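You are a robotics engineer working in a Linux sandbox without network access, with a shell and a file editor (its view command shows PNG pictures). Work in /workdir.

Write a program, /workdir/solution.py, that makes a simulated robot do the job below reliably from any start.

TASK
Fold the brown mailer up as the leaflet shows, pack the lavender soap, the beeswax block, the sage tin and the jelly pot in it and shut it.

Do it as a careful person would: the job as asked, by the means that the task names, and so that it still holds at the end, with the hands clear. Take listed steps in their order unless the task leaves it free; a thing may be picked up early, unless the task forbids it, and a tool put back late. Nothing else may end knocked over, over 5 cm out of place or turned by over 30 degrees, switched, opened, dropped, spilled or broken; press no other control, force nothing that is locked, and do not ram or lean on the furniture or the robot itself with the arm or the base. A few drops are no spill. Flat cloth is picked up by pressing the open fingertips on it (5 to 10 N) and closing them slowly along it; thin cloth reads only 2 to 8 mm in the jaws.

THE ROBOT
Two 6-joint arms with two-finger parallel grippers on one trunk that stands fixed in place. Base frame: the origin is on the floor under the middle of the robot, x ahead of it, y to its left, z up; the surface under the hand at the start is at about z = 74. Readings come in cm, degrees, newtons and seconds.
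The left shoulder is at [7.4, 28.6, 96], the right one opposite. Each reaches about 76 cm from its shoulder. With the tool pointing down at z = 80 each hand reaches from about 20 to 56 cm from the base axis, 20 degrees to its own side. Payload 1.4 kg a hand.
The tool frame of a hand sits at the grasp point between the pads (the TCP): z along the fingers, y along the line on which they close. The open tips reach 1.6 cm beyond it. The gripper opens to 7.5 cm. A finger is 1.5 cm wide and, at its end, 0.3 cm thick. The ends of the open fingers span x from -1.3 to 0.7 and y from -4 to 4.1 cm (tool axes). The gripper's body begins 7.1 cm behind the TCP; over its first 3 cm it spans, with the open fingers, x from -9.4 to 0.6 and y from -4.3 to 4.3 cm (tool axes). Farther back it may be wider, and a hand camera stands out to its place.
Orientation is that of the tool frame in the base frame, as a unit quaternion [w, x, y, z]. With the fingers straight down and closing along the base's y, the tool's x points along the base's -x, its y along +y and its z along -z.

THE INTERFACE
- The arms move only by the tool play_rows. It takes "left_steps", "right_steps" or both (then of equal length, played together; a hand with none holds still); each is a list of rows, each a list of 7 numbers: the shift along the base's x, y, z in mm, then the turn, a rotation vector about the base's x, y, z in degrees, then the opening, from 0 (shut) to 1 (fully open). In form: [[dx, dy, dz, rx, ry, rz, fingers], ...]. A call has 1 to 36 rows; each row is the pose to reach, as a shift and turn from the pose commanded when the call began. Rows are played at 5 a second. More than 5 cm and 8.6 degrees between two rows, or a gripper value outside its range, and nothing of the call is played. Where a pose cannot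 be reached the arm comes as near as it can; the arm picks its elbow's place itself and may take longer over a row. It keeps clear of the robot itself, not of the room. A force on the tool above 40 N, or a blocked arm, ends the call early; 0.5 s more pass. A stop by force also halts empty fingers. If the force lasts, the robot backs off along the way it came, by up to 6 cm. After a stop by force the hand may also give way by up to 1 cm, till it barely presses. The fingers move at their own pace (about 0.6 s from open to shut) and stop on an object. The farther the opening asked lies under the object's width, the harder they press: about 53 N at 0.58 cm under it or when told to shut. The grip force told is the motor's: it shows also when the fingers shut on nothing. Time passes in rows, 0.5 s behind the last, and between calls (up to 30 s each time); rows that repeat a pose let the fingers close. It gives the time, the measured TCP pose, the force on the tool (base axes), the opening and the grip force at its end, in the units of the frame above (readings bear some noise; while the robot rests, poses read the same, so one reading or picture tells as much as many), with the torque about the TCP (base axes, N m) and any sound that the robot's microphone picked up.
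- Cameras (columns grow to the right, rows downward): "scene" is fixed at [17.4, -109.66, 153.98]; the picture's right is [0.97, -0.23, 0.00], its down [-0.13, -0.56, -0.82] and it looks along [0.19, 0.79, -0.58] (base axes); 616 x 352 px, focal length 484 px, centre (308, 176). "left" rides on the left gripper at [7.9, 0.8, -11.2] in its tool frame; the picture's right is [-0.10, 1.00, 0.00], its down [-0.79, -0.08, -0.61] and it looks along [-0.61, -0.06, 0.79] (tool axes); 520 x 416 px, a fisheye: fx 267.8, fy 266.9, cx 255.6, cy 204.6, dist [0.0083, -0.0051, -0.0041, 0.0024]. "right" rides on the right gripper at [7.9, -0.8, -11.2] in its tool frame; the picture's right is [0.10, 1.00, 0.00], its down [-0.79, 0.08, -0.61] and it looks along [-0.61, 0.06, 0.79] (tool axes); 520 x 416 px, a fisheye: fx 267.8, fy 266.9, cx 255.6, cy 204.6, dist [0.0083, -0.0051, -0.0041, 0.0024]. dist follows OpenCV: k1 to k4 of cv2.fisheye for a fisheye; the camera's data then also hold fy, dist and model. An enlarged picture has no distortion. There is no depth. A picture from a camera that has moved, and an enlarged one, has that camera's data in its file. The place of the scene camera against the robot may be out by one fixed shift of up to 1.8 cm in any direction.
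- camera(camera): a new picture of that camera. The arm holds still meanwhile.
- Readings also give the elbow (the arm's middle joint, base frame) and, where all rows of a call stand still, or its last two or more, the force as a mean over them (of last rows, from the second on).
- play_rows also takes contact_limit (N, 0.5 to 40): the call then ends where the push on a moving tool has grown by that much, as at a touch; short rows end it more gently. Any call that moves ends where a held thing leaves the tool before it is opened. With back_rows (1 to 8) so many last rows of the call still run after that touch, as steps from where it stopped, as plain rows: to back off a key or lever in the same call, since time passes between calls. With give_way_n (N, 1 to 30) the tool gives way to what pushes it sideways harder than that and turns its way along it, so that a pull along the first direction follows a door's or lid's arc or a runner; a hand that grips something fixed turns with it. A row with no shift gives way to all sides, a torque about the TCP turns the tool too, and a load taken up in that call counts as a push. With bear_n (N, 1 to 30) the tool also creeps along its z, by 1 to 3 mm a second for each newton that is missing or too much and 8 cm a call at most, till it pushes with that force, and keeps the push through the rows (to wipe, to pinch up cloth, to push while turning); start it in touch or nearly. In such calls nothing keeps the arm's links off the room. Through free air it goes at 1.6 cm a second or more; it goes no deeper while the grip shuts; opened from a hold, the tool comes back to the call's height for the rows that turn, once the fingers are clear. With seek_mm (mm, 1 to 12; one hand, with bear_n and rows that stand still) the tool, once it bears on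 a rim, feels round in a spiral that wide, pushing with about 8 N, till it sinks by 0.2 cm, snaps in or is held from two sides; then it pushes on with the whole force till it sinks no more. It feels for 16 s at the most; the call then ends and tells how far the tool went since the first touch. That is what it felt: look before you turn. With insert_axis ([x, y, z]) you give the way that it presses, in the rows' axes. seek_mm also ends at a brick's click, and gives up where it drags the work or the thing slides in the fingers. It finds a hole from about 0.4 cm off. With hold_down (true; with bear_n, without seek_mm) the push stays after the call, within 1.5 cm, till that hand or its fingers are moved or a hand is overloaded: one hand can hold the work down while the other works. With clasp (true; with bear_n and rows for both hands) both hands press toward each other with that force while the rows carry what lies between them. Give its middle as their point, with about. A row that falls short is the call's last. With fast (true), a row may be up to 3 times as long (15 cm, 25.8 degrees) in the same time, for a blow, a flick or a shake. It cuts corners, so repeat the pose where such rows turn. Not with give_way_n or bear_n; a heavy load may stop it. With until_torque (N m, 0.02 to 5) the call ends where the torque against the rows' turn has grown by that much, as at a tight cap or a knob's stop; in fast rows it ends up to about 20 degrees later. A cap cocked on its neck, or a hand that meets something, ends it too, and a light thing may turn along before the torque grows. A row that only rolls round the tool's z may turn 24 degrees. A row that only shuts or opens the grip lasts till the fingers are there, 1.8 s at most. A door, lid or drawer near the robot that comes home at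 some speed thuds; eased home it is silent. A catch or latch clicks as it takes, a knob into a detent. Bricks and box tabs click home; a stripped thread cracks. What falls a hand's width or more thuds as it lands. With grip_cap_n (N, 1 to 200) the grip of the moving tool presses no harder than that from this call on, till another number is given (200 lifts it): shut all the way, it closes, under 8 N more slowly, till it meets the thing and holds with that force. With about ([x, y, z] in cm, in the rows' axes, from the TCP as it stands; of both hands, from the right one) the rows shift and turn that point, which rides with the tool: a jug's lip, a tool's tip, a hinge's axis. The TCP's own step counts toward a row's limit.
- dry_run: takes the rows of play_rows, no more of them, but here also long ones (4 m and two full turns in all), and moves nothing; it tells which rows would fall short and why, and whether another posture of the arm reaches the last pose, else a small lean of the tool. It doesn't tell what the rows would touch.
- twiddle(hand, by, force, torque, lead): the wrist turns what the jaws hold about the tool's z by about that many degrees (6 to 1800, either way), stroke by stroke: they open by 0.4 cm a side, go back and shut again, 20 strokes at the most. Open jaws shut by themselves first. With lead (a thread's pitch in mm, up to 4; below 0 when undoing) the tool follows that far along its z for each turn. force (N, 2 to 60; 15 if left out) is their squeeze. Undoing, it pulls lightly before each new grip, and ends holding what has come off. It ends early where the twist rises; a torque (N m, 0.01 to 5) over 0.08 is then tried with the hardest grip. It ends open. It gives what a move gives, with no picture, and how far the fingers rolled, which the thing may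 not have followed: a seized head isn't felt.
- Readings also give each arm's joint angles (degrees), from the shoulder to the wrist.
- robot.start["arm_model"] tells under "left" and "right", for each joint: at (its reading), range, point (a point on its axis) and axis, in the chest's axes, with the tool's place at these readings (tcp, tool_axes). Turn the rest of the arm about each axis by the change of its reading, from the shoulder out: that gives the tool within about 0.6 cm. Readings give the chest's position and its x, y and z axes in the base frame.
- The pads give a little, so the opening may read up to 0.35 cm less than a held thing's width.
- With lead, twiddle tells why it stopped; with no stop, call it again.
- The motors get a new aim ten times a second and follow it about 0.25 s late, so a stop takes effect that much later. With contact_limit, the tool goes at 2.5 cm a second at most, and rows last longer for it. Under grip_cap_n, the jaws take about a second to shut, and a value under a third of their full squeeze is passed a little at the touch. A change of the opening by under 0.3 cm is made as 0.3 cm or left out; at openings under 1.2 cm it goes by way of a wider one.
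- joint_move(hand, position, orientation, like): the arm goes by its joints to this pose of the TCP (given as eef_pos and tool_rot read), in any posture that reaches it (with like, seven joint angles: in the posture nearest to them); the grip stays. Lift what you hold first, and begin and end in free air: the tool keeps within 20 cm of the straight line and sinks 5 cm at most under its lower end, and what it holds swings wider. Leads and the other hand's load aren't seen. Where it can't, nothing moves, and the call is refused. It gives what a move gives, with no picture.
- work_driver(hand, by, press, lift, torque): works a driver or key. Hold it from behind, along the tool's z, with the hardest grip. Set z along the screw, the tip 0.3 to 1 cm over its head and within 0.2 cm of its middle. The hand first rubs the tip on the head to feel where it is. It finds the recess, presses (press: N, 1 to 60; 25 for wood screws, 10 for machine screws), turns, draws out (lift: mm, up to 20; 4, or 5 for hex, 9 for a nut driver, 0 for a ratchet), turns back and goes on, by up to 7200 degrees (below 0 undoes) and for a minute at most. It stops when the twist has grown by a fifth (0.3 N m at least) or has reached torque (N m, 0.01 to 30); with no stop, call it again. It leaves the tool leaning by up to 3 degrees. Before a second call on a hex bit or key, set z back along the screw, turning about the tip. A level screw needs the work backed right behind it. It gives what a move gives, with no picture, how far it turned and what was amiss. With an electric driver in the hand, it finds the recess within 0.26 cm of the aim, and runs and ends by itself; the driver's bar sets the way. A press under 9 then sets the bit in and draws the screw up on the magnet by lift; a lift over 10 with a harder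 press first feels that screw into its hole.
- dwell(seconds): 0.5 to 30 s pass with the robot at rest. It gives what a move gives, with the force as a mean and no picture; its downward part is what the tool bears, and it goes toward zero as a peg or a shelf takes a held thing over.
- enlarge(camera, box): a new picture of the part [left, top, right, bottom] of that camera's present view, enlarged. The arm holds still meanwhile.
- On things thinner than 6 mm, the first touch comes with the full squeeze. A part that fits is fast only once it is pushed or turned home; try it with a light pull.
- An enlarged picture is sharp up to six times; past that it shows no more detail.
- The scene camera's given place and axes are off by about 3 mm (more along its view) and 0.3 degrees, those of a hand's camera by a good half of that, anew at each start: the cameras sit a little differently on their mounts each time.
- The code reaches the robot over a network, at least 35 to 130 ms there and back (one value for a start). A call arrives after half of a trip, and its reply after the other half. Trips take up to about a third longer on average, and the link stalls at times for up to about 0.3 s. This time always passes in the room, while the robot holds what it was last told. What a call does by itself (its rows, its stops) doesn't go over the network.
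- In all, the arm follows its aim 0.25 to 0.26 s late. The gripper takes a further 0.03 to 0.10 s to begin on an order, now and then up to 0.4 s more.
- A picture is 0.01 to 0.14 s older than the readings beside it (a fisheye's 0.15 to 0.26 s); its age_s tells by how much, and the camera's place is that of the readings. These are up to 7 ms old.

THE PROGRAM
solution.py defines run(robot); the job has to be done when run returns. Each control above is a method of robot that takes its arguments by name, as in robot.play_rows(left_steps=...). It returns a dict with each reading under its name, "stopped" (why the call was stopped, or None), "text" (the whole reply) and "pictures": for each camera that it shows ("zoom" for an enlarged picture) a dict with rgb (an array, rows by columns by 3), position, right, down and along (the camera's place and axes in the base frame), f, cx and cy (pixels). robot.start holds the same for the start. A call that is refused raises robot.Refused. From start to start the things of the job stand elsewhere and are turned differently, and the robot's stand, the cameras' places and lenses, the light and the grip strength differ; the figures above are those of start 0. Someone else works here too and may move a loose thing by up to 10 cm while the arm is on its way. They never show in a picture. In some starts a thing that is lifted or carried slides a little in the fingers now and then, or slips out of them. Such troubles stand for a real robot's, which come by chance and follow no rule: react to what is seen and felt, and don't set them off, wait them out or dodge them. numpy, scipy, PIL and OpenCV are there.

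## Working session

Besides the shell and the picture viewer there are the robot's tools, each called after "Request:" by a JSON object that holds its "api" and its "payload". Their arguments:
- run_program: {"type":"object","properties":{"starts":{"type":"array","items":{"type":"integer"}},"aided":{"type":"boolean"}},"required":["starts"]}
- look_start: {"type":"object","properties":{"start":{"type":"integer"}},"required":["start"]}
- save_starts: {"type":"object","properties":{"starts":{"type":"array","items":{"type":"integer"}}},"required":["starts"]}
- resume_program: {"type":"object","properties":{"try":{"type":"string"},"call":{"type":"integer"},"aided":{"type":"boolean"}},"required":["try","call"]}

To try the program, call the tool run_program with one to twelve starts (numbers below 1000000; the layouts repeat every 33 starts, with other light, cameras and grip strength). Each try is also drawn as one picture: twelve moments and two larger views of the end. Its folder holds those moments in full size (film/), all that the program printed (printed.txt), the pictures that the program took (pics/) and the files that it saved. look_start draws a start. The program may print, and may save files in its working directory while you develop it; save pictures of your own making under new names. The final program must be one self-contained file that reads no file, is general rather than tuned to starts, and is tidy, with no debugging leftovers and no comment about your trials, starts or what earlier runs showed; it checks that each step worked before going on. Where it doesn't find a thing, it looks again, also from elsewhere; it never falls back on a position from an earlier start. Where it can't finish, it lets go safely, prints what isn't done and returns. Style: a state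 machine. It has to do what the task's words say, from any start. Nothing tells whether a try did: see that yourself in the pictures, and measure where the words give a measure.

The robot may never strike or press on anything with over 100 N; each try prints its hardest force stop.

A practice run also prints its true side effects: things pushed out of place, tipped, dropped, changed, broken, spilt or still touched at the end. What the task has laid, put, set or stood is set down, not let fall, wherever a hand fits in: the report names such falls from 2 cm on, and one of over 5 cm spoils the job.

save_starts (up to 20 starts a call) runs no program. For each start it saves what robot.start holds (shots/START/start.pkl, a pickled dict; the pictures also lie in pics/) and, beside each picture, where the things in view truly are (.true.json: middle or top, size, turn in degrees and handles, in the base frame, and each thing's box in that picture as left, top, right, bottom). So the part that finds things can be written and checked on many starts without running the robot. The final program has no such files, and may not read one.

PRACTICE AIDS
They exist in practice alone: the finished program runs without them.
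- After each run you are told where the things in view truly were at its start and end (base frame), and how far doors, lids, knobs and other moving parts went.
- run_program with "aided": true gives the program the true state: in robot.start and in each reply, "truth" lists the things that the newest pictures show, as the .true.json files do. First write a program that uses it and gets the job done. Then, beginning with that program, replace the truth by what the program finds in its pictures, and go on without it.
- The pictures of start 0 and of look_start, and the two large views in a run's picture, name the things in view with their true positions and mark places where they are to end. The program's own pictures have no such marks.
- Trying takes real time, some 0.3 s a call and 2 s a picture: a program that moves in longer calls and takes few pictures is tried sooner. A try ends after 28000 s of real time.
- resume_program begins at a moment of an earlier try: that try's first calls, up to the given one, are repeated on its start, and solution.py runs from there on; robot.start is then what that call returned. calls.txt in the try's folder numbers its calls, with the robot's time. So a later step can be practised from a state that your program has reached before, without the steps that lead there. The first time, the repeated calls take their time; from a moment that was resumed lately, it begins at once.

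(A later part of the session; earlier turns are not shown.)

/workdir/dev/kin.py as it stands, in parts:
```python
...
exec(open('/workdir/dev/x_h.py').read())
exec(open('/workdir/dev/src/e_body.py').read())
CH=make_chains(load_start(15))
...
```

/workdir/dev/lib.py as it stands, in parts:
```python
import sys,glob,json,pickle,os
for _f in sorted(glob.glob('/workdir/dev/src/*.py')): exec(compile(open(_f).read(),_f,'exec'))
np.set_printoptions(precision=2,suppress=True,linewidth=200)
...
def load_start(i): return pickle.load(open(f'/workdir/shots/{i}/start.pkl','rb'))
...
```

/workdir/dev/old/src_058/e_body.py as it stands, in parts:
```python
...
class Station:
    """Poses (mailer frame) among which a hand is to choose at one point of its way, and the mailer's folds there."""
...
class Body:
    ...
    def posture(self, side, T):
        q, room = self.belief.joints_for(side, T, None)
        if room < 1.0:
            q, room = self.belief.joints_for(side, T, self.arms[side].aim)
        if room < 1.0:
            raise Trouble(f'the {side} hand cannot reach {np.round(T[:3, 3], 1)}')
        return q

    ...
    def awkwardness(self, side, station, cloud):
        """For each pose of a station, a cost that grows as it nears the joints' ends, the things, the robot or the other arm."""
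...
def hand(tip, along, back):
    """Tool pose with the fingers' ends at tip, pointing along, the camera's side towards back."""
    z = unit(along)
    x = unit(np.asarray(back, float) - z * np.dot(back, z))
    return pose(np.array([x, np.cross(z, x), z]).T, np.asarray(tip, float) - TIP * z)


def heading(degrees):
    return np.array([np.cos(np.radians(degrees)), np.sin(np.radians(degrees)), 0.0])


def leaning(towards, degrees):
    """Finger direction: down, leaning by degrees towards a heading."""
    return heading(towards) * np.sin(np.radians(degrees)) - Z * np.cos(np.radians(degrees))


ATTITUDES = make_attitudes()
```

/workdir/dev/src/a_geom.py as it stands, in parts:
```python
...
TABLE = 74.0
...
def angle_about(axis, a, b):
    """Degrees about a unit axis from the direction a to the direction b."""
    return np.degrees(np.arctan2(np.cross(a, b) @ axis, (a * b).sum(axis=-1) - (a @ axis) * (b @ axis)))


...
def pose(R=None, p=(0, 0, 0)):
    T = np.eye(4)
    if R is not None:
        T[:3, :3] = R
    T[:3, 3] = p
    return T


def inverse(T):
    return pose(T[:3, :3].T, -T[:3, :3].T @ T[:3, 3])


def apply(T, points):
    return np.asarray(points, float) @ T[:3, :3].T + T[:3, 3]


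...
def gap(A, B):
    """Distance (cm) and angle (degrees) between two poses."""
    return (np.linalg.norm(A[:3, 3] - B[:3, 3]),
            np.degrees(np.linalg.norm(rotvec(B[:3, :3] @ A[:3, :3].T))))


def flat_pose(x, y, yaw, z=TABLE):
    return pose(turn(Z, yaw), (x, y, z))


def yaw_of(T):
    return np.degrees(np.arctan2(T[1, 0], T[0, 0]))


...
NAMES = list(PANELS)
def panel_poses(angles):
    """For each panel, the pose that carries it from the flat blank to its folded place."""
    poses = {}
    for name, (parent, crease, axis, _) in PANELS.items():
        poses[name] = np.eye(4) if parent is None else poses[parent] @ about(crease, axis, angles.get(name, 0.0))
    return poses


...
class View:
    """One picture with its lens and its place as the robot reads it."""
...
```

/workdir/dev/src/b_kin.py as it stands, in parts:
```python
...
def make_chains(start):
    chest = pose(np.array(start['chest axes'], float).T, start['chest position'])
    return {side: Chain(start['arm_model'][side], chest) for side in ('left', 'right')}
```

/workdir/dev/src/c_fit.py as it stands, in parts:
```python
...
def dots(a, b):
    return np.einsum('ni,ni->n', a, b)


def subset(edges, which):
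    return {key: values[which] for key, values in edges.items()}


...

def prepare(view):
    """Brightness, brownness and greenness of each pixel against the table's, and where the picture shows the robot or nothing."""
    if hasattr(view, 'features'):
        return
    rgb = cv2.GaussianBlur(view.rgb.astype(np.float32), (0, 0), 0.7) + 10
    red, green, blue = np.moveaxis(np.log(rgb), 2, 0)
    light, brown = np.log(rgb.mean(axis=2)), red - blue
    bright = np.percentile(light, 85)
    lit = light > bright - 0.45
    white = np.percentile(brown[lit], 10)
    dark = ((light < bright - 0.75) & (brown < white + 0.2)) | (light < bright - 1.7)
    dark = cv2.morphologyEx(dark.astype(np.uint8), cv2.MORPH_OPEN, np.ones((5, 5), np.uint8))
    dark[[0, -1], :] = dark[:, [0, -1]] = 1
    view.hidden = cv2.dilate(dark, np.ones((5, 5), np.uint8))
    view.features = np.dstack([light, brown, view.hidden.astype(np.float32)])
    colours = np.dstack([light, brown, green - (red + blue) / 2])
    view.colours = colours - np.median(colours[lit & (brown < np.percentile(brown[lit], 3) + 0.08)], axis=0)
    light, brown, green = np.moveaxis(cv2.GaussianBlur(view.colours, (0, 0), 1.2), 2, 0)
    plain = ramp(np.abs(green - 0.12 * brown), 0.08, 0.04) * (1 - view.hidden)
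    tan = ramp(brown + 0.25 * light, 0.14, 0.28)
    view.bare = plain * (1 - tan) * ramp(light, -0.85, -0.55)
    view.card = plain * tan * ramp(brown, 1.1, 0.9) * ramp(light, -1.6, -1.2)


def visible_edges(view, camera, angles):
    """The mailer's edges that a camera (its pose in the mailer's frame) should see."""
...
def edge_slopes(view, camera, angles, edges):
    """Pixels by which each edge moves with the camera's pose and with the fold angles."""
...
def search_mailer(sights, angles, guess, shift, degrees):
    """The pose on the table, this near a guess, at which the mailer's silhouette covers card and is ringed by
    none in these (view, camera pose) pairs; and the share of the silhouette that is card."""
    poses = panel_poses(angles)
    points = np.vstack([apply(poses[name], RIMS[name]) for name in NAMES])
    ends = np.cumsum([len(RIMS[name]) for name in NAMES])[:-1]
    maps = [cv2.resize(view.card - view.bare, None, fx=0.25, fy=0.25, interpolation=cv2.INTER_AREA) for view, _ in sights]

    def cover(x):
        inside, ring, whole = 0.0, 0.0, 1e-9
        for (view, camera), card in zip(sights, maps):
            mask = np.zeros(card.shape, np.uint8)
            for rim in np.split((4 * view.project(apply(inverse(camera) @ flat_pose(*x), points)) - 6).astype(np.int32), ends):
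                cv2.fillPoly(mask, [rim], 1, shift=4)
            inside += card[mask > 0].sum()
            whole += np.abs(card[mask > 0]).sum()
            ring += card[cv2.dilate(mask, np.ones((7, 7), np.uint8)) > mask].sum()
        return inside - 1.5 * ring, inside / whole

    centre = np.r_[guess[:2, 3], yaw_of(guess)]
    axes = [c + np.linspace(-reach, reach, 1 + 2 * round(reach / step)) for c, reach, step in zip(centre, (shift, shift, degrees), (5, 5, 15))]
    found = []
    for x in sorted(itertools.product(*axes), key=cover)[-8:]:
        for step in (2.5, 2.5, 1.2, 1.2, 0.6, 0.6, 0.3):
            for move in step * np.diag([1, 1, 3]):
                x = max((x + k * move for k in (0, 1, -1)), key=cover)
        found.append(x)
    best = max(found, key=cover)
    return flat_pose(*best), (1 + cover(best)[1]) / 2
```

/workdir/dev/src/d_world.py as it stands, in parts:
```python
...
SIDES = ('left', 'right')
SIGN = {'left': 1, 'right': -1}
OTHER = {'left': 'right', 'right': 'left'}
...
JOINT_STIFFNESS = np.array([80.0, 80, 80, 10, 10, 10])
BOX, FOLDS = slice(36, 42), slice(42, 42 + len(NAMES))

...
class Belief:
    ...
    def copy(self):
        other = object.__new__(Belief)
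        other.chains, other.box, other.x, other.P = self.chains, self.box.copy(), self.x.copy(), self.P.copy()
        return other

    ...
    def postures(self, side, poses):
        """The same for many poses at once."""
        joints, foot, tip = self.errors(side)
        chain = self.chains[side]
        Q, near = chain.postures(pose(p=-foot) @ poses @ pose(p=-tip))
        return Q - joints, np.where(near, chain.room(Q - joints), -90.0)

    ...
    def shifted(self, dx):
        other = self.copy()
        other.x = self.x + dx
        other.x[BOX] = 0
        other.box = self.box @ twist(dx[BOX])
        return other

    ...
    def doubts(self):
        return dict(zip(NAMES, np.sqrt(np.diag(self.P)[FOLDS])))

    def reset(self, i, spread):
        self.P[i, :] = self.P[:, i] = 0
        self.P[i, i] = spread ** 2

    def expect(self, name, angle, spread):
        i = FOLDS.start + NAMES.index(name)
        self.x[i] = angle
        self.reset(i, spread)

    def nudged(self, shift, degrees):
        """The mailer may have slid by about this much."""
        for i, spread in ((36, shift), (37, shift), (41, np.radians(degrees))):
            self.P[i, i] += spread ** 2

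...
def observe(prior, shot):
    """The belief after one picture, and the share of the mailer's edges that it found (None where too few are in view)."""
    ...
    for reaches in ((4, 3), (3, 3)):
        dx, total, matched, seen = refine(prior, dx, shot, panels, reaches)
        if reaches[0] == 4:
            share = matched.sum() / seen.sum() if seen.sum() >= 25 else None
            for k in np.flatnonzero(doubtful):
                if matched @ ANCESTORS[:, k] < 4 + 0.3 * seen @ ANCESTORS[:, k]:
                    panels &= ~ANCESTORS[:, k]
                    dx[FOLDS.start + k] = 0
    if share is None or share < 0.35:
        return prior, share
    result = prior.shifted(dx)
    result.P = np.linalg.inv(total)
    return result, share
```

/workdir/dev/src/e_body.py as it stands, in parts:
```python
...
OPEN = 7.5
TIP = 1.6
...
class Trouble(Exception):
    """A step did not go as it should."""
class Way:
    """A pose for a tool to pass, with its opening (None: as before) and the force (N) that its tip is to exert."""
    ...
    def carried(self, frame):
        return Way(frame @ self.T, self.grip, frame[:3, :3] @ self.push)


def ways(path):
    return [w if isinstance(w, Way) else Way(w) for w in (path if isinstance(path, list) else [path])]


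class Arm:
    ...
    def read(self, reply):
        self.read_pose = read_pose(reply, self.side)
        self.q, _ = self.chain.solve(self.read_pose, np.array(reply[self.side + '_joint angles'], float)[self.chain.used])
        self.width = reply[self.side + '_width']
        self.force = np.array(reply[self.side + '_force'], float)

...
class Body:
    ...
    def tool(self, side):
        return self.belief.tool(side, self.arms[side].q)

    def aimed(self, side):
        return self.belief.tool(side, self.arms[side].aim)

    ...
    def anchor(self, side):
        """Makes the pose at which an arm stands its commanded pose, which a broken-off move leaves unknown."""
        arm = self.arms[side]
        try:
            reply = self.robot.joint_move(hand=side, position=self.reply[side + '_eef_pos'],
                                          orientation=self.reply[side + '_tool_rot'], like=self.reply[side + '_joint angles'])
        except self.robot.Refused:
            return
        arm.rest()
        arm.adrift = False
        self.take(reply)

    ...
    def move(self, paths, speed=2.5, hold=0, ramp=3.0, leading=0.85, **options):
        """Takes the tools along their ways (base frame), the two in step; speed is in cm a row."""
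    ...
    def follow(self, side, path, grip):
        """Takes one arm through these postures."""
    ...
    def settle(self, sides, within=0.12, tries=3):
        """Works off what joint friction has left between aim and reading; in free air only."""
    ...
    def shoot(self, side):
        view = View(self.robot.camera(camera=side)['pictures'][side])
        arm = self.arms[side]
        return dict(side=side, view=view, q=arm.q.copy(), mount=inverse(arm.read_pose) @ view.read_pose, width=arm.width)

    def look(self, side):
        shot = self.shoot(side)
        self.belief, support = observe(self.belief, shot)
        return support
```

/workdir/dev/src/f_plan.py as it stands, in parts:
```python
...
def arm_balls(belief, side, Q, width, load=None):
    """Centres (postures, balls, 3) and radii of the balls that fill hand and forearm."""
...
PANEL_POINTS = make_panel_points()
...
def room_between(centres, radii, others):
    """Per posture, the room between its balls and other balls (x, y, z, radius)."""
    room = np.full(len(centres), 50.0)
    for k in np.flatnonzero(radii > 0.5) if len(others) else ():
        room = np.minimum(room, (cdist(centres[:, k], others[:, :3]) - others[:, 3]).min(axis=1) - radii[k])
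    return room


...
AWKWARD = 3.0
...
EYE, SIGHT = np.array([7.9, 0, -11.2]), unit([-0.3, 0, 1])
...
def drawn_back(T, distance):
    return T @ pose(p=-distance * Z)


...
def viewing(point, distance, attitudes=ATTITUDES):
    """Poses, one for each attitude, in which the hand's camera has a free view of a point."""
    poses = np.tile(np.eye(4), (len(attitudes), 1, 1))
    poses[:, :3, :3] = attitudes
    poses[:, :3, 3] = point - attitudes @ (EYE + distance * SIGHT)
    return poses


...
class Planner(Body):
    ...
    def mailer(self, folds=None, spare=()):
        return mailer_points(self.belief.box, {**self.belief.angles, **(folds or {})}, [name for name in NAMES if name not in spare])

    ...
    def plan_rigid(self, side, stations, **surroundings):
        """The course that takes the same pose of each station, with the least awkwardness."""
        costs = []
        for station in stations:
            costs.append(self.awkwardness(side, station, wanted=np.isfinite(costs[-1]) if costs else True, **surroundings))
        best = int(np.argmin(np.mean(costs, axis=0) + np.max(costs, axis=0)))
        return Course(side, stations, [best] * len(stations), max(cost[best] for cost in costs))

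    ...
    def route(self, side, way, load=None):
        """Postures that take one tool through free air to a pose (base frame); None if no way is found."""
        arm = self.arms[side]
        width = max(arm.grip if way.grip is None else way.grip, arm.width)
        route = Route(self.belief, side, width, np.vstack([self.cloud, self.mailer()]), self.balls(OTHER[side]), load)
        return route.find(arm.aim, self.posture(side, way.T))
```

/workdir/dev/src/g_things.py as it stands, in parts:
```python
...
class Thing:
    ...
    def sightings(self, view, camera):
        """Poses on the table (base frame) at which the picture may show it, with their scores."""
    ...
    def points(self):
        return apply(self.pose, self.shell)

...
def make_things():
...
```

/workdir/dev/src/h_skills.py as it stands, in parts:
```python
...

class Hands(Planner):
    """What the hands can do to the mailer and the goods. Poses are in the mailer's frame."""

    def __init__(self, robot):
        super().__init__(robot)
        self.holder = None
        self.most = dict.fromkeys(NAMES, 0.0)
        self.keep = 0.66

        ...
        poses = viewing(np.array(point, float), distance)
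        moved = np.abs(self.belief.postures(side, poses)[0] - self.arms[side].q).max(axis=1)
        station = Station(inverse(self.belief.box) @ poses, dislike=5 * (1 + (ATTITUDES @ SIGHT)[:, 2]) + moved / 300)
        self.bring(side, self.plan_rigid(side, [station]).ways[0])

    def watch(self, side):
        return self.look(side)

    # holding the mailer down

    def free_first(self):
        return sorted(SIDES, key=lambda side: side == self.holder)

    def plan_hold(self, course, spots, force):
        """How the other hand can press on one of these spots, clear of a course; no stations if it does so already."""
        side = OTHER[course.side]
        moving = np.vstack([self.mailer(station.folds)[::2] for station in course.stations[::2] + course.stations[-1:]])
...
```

View /workdir/dev/m.png

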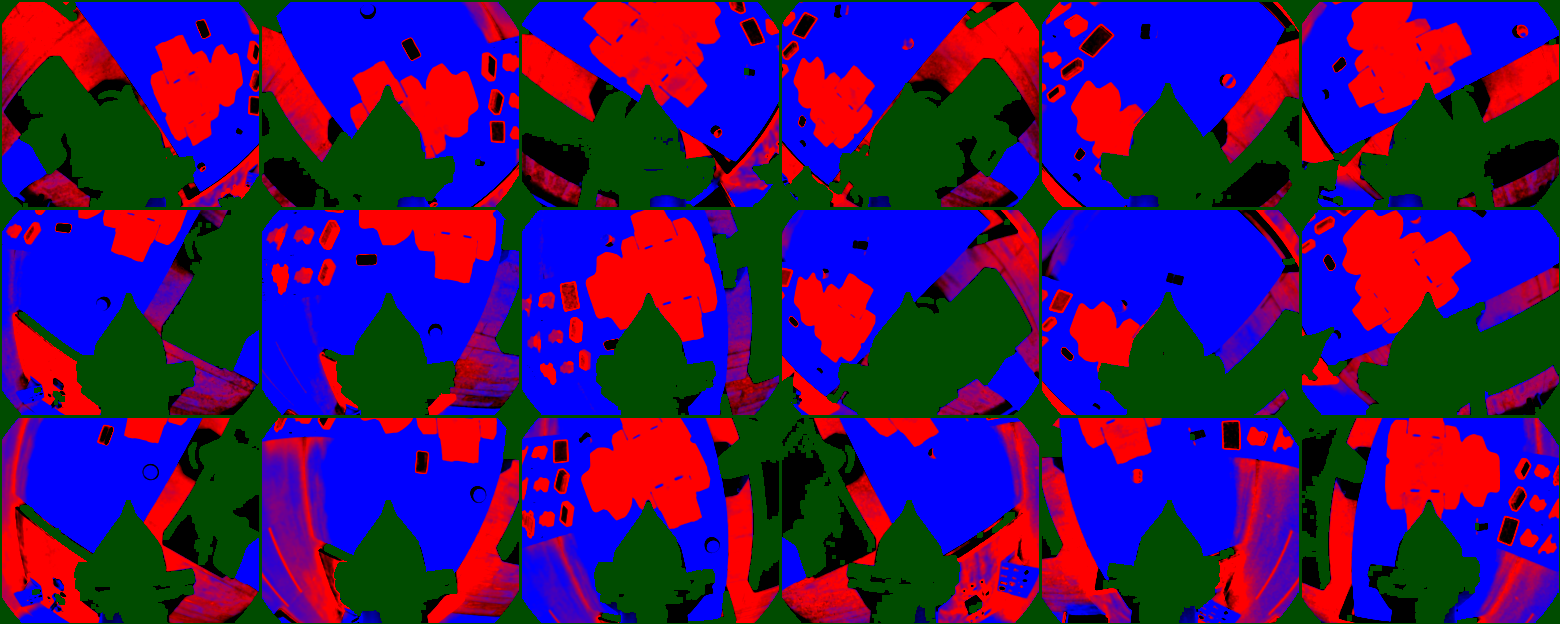

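```bash
cd /workdir/dev; cp -r src old/src_073; python3 - <<'EOF'
from lib import *
c=make_chains(load_start(0))['left']
f,sh,e,w=c.points[:4]; bend=angle_about(c.axes[2],e-sh,w-e); print(c.at[2],bend,c.at[2]-bend)
EOF
python3 - <<'EOF'
p='/workdir/dev/src/h_skills.py'; s=open(p).read()
a=s.index('class Hands(Planner):'); b=s.index('    # holding the mailer down')
head=s[:a]; rest=s[b:]
look='''

# ---------------------------------------------------------------- moving about and looking

SURVEY = (42, 2), (34, 30), (56, 28)
WIDER_SURVEY = (24, 46), (46, 48), (62, 12), (30, 14)


class Lookout(Planner):
    """Moves the hands in the mailer's frame, and keeps track of the mailer and the goods."""

    def __init__(self, robot):
        super().__init__(robot)
        self.things = make_things()
        self.busy = set()
        self.shots = []
        self.lenses = {side: View(robot.start['pictures'][side]) for side in SIDES}
        self.mounts = {side: inverse(self.arms[side].read_pose) @ self.lenses[side].read_pose for side in SIDES}
        self.far_end = None

    def here(self, side):
        return inverse(self.belief.box) @ self.tool(side)

    def meant(self, side):
        return inverse(self.belief.box) @ self.aimed(side)

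    def tip(self, side):
        return apply(self.here(side), TIP * Z)

    def go(self, paths, **options):
        return self.move({side: [way.carried(self.belief.box) for way in ways(path)] for side, path in paths.items()}, **options)

    def grip(self, sides, width, **options):
        self.go({side: Way(self.meant(side), width) for side in sides}, hold=3, **options)

    def bring(self, side, way, load=None):
        """Takes a hand to a pose through free air; the other hand makes room if it is idle."""
        way, other = way.carried(self.belief.box), OTHER[side]
        centres, radii = arm_balls(self.belief, side, self.posture(side, way.T), OPEN)
        if room_between(centres, radii, self.balls(other))[0] < 5:
            self.retire(other)
        path = self.route(side, way, load)
        if path is None and other not in self.busy:
            self.retire(other)
            path = self.route(side, way, load)
        if path is None or not self.follow(side, path, self.arms[side].grip if way.grip is None else way.grip):
            raise Trouble(f'the {side} hand did not get to {np.round(way.T[:3, 3], 1)}')

    def retire(self, side):
        s = SIGN[side]
        way = Way(hand((31, 29 * s, TABLE + 21), leaning(-50 * s, 28), heading(150 * s)))
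        if side not in self.busy and gap(way.T, self.aimed(side))[0] > 1.5:
            path = self.route(side, way)
            if path is None or not self.follow(side, path, 0):
                raise Trouble(f'the {side} hand cannot get out of the way')

    def withdraw(self, side, distance, rise=0.0):
        """Draws the fingers back along their length, as far as the arm reaches."""
        poses = np.array([shifted(drawn_back(self.aimed(side), s * distance), s * rise * Z) for s in np.linspace(1, 0, 10)])
        reached = self.belief.postures(side, poses)[1] > 3
        if reached.any():
            self.move({side: poses[reached.argmax()]}, speed=1.5)

    def mind(self, but=None):
        """Has the hands keep off the goods, and off whatever stands behind the place where the blank lay."""
        goods = [thing.points() for thing in self.things if thing.pose is not None and thing is not but]
        behind = np.array([(self.far_end + 2 + 0.6 * z, y, TABLE + z) for y in range(-34, 35, 2) for z in range(0, 30, 2)])
        for thing in self.things:
            if thing.pose is not None:
                behind = behind[np.linalg.norm(behind - thing.pose[:3, 3], axis=1) > 8]
        self.cloud = np.vstack([behind] + goods)

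    def sight(self, shot):
        return shot['view'], self.belief.tool(shot['side'], shot['q']) @ shot['mount']

    def overlook(self, side, point, distance, slant=0):
        """A picture from above a point (base frame), or from so many degrees off the vertical."""
        poses = viewing(np.array(point, float), distance)
        moved = np.abs(self.belief.postures(side, poses)[0] - self.arms[side].q).max(axis=1)
        off = np.degrees(np.arccos(-(ATTITUDES @ SIGHT)[:, 2])) - slant
        course = self.plan_rigid(side, [Station(inverse(self.belief.box) @ poses, dislike=(off / 36) ** 2 + moved / 300)])
        if course.cost < AWKWARD:
            self.bring(side, course.ways[0])
        return self.shoot(side)

    def watch(self, side):
        """Looks at the mailer from where a hand is; it must lie about where it was."""
        shot = self.shoot(side)
        share = self.digest(shot)
        if share is not None and share < FOUND:
            self.belief.nudged(1.2, 4)
            self.belief.loosen([name for name, angle in self.belief.angles.items() if abs(angle) > 5], 6)
            if (self.digest(shot) or 0) < FOUND:
                raise Trouble('the mailer is not where it was')
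        return shot

    def locate_mailer(self, shots, shift, degrees):
        """Searches these pictures for the mailer; tells whether it was found."""
        before = self.belief.copy()
        self.belief.box = search_mailer([self.sight(shot) for shot in shots], self.belief.angles, self.belief.box, shift, degrees)
        self.belief.forget_place(2.0, 4.0)
        if max(self.digest(shot) or 0 for shot in shots) > 0.6:
            return True
        self.belief = before
        return False

    def locate_goods(self, shots):
        """Takes each missing thing to lie where these pictures agree best that it does."""
        for thing in reversed(self.things):
            if thing.pose is None:
                taken = np.array([other.pose[:3, 3] for other in self.things if other.pose is not None] + [0 * Z])
                found = [(place, score) for shot in shots for place, score in thing.sightings(*self.sight(shot))
                         if cdist([place[:3, 3]], taken).min() > 3.2]
                if found:
                    places, scores = map(np.array, zip(*found))
                    votes = (cdist(places[:, :2, 3], places[:, :2, 3]) < 4.5) * scores ** 2
                    near = votes[votes.sum(axis=1).argmax()]
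                    if near.sum() > thing.least ** 2:
                        thing.pose = flat_pose(*(near @ places[:, :2, 3] / near.sum()), yaw_of(places[near.argmax()]))

    def clearness(self, side, T, name, angle):
        """How much a hand's camera would tell of a fold."""
        view, camera, angles = self.lenses[side], T @ self.mounts[side], {**self.belief.angles, name: angle}
        edges = visible_edges(view, camera, angles)
        edges = subset(edges, edges['pixel'][:, 1] < 160 + 1.4 * np.abs(edges['pixel'][:, 0] - view.centre[0]))
        balls = self.balls(OTHER[side])
        centres = apply(inverse(self.belief.box @ camera), balls[:, :3])
        along = np.clip(edges['point'] @ centres.T / dots(edges['point'], edges['point'])[:, None], 0, 1)
        edges = subset(edges, (np.linalg.norm(along[..., None] * edges['point'][:, None] - centres, axis=2) > balls[:, 3] + 0.5).all(axis=1))
        slopes = np.minimum(np.abs(edge_slopes(view, camera, angles, edges)[1][:, NAMES.index(name)]), 1)
        return slopes ** 2 @ np.where(edges['outline'], 1, 0.4) * min(edges['outline'].sum() / 80, 1)

    def vantage(self, side, name, used):
        """A pose from which a fold shows well, unlike those that were used."""
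        angle = self.belief.angles[name]
        middle = apply(panel_poses(self.belief.angles)[name], PANEL_POINTS[name].mean(axis=0))
        station = Station(viewing(middle, 25))
        cost = self.awkwardness(side, station, self.balls(OTHER[side]))
        cost += np.abs(self.belief.postures(side, self.belief.box @ station.poses)[0] - self.arms[side].q).max(axis=1) / 200
        cost += 3 * (cKDTree(self.mailer()).query(apply(self.belief.box, station.poses[:, :3, 3]))[0] < 5)
        for T in used:
            cost += 3 * (ATTITUDES @ SIGHT @ (T[:3, :3] @ SIGHT) > 0.9)
        order = np.argsort(cost)[:max(1, (cost < 1.3).sum())]
        picks = order[np.unique(np.round(3.5 * ATTITUDES[order] @ SIGHT), axis=0, return_index=True)[1]]
        return station.poses[min(picks, key=lambda i: cost[i] - sum(np.log(0.3 + self.clearness(side, station.poses[i], name, a))
                                                                    for a in (angle, angle - 20)))]

    def inspect(self, side, name):
        """Measures a fold, from new places till a picture agrees with what was expected or with another picture."""
        guesses, used = [(self.belief.angles[name], max(1.5 * self.belief.doubts[name], 6))], []
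        for _ in range(4):
            used.append(self.vantage(side, name, used))
            self.bring(side, Way(used[-1], 0))
            self.belief.expect(name, guesses[0][0], 35)
            self.watch(side)
            angle = self.belief.angles[name]
            if self.belief.doubts[name] < 6:
                if any(abs(angle - guess) < within for guess, within in guesses):
                    return angle
                guesses.append((angle, 6))
        self.belief.expect(name, guesses[-1][0], 8)
        return guesses[-1][0]
'''
open('/workdir/dev/src/h_look.py','w').write(look)
s=head+'''class Hands(Lookout):
    """What the hands can do to the mailer and the goods. Poses are in the mailer's frame."""

    def __init__(self, robot):
        super().__init__(robot)
        self.holder = None
        self.most = dict.fromkeys(NAMES, 0.0)

    def approach(self, course):
        self.bring(course.side, course.ways[0])
        self.settle([course.side])
        self.belief.nudged(0.15, 0.5)
        self.watch(course.side)

'''+rest
open('/workdir/dev/src/i_skills.py','w').write(s)
import os; os.remove(p)

def sub(p,*pairs):
    s=open('/workdir/dev/src/'+p).read()
    for a,b in pairs:
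        assert s.count(a)>=1,(p,a)
        s=s.replace(a,b)
    open('/workdir/dev/src/'+p,'w').write(s)
sub('c_fit.py',('''    none in these (view, camera pose) pairs; and the share of the silhouette that is card."""''','''    none in these (view, camera pose) pairs."""'''),
('inside, ring, whole = 0.0, 0.0, 1e-9','total = 0.0'),
('''            inside += card[mask > 0].sum()
            whole += np.abs(card[mask > 0]).sum()
            ring += card[cv2.dilate(mask, np.ones((7, 7), np.uint8)) > mask].sum()
        return inside - 1.5 * ring, inside / whole
''','''            total += card[mask > 0].sum() - 1.5 * card[cv2.dilate(mask, np.ones((7, 7), np.uint8)) > mask].sum()
        return total
'''),('''    best = max(found, key=cover)
    return flat_pose(*best), (1 + cover(best)[1]) / 2''','''    return flat_pose(*max(found, key=cover))'''))
sub('d_world.py',('''    def nudged(self''','''    def loosen(self, names, spread):
        for name in names:
            self.expect(name, self.angles[name], max(spread, self.doubts[name]))

    def forget_place(self, shift, degrees):
        for i, spread in ((36, shift), (37, shift), (41, np.radians(degrees))):
            self.reset(i, spread)

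    def nudged(self'''),('share < 0.35','share < FOUND'),("BOX, FOLDS =","FOUND = 0.4\nBOX, FOLDS ="),("    prepare(view)\n",""))
sub('e_body.py',('''    def look(self, side):
        shot = self.shoot(side)
        self.belief, support = observe(self.belief, shot)
        return support''','''    def digest(self, shot):
        self.belief, share = observe(self.belief, shot)
        return share'''),("""        arm = self.arms[side]
        return dict(side=side, view=view, q=arm.q.copy(), mount=inverse(arm.read_pose) @ view.read_pose, width=arm.width)""","""        prepare(view)
        arm = self.arms[side]
        return dict(side=side, view=view, q=arm.q.copy(), mount=inverse(arm.read_pose) @ view.read_pose)"""))
sub('c_fit.py',("""    if hasattr(view, 'features'):
        return
""",""))
EOF
cat > ed.py <<'EOF'
def sub(p,*pairs):
    p=p if '/' in p else '/workdir/dev/src/'+p
    s=open(p).read()
    for a,b in pairs:
        assert s.count(a)>=1,(p,a)
        s=s.replace(a,b)
    open(p,'w').write(s)
def between(p,a,b,new):
    "replace from the start of a up to (not including) b; b None = to the end"
    p=p if '/' in p else '/workdir/dev/src/'+p
    s=open(p).read(); assert s.count(a)==1,(p,a,s.count(a)); i=s.index(a); j=len(s) if b is None else s.index(b,i+1)
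    open(p,'w').write(s[:i]+new+s[j:])
EOF
sed -i 's/s\[.view.\]=View(e\[.pic.\])/s["view"]=View(e["pic"]); prepare(s["view"])/' lib.py
```

```text
86.74 72.97234255295938 13.76765744704062
```

```bash
cd /workdir && ls dev dev/src dev/old && wc -l dev/src/*
```

```text
dev:
build.py
cal.pkl
chk.py
ed.py
k7.py
kin.py
last.sh
lay.py
lib.py
m.png
mont.py
o1.py
o2.py
o3.py
off.py
old
ov.py
p1.py
pics.sh
rect.png
servo.pkl
sl.py
src
t.py
t2.py
tg.py
tg2.py
tl.py
tq.py
tq2.py
tr.py
tx.py
txt.py
x_a.py
x_b.py
x_base.py
x_cal.py
x_h.py
x_h2.py
x_j.py
x_t.py

dev/old:
k1.py
k2.py
k3.py
k4.py
k5.py
k6.py
src_058
src_073
t1.py
t10.py
t11.py
t12.py
t13.py
t14.py
t15.py
t16.py
t17.py
t18.py
t19.py
t2.py
t20.py
t3.py
t4.py
t5.py
t6.py
t7.py
t8.py
t9.py
x_e1.py
x_e10.py
x_e11.py
x_e12.py
x_e13.py
x_e14.py
x_e15.py
x_e16.py
x_e17.py
x_e18.py
x_e19.py
x_e2.py
x_e20.py
x_e21.py
x_e22.py
x_e23.py
x_e24.py
x_e25.py
x_e26.py
x_e27.py
x_e28.py
x_e29.py
x_e3.py
x_e30.py
x_e4.py
x_e5.py
x_e6.py
x_e7.py
x_e8.py
x_e9.py

dev/src:
a_geom.py
b_kin.py
c_fit.py
d_world.py
e_body.py
f_plan.py
g_things.py
h_look.py
i_skills.py
  189 dev/src/a_geom.py
   84 dev/src/b_kin.py
  217 dev/src/c_fit.py
  205 dev/src/d_world.py
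  196 dev/src/e_body.py
  303 dev/src/f_plan.py
  139 dev/src/g_things.py
  162 dev/src/h_look.py
  439 dev/src/i_skills.py
 1934 total
```

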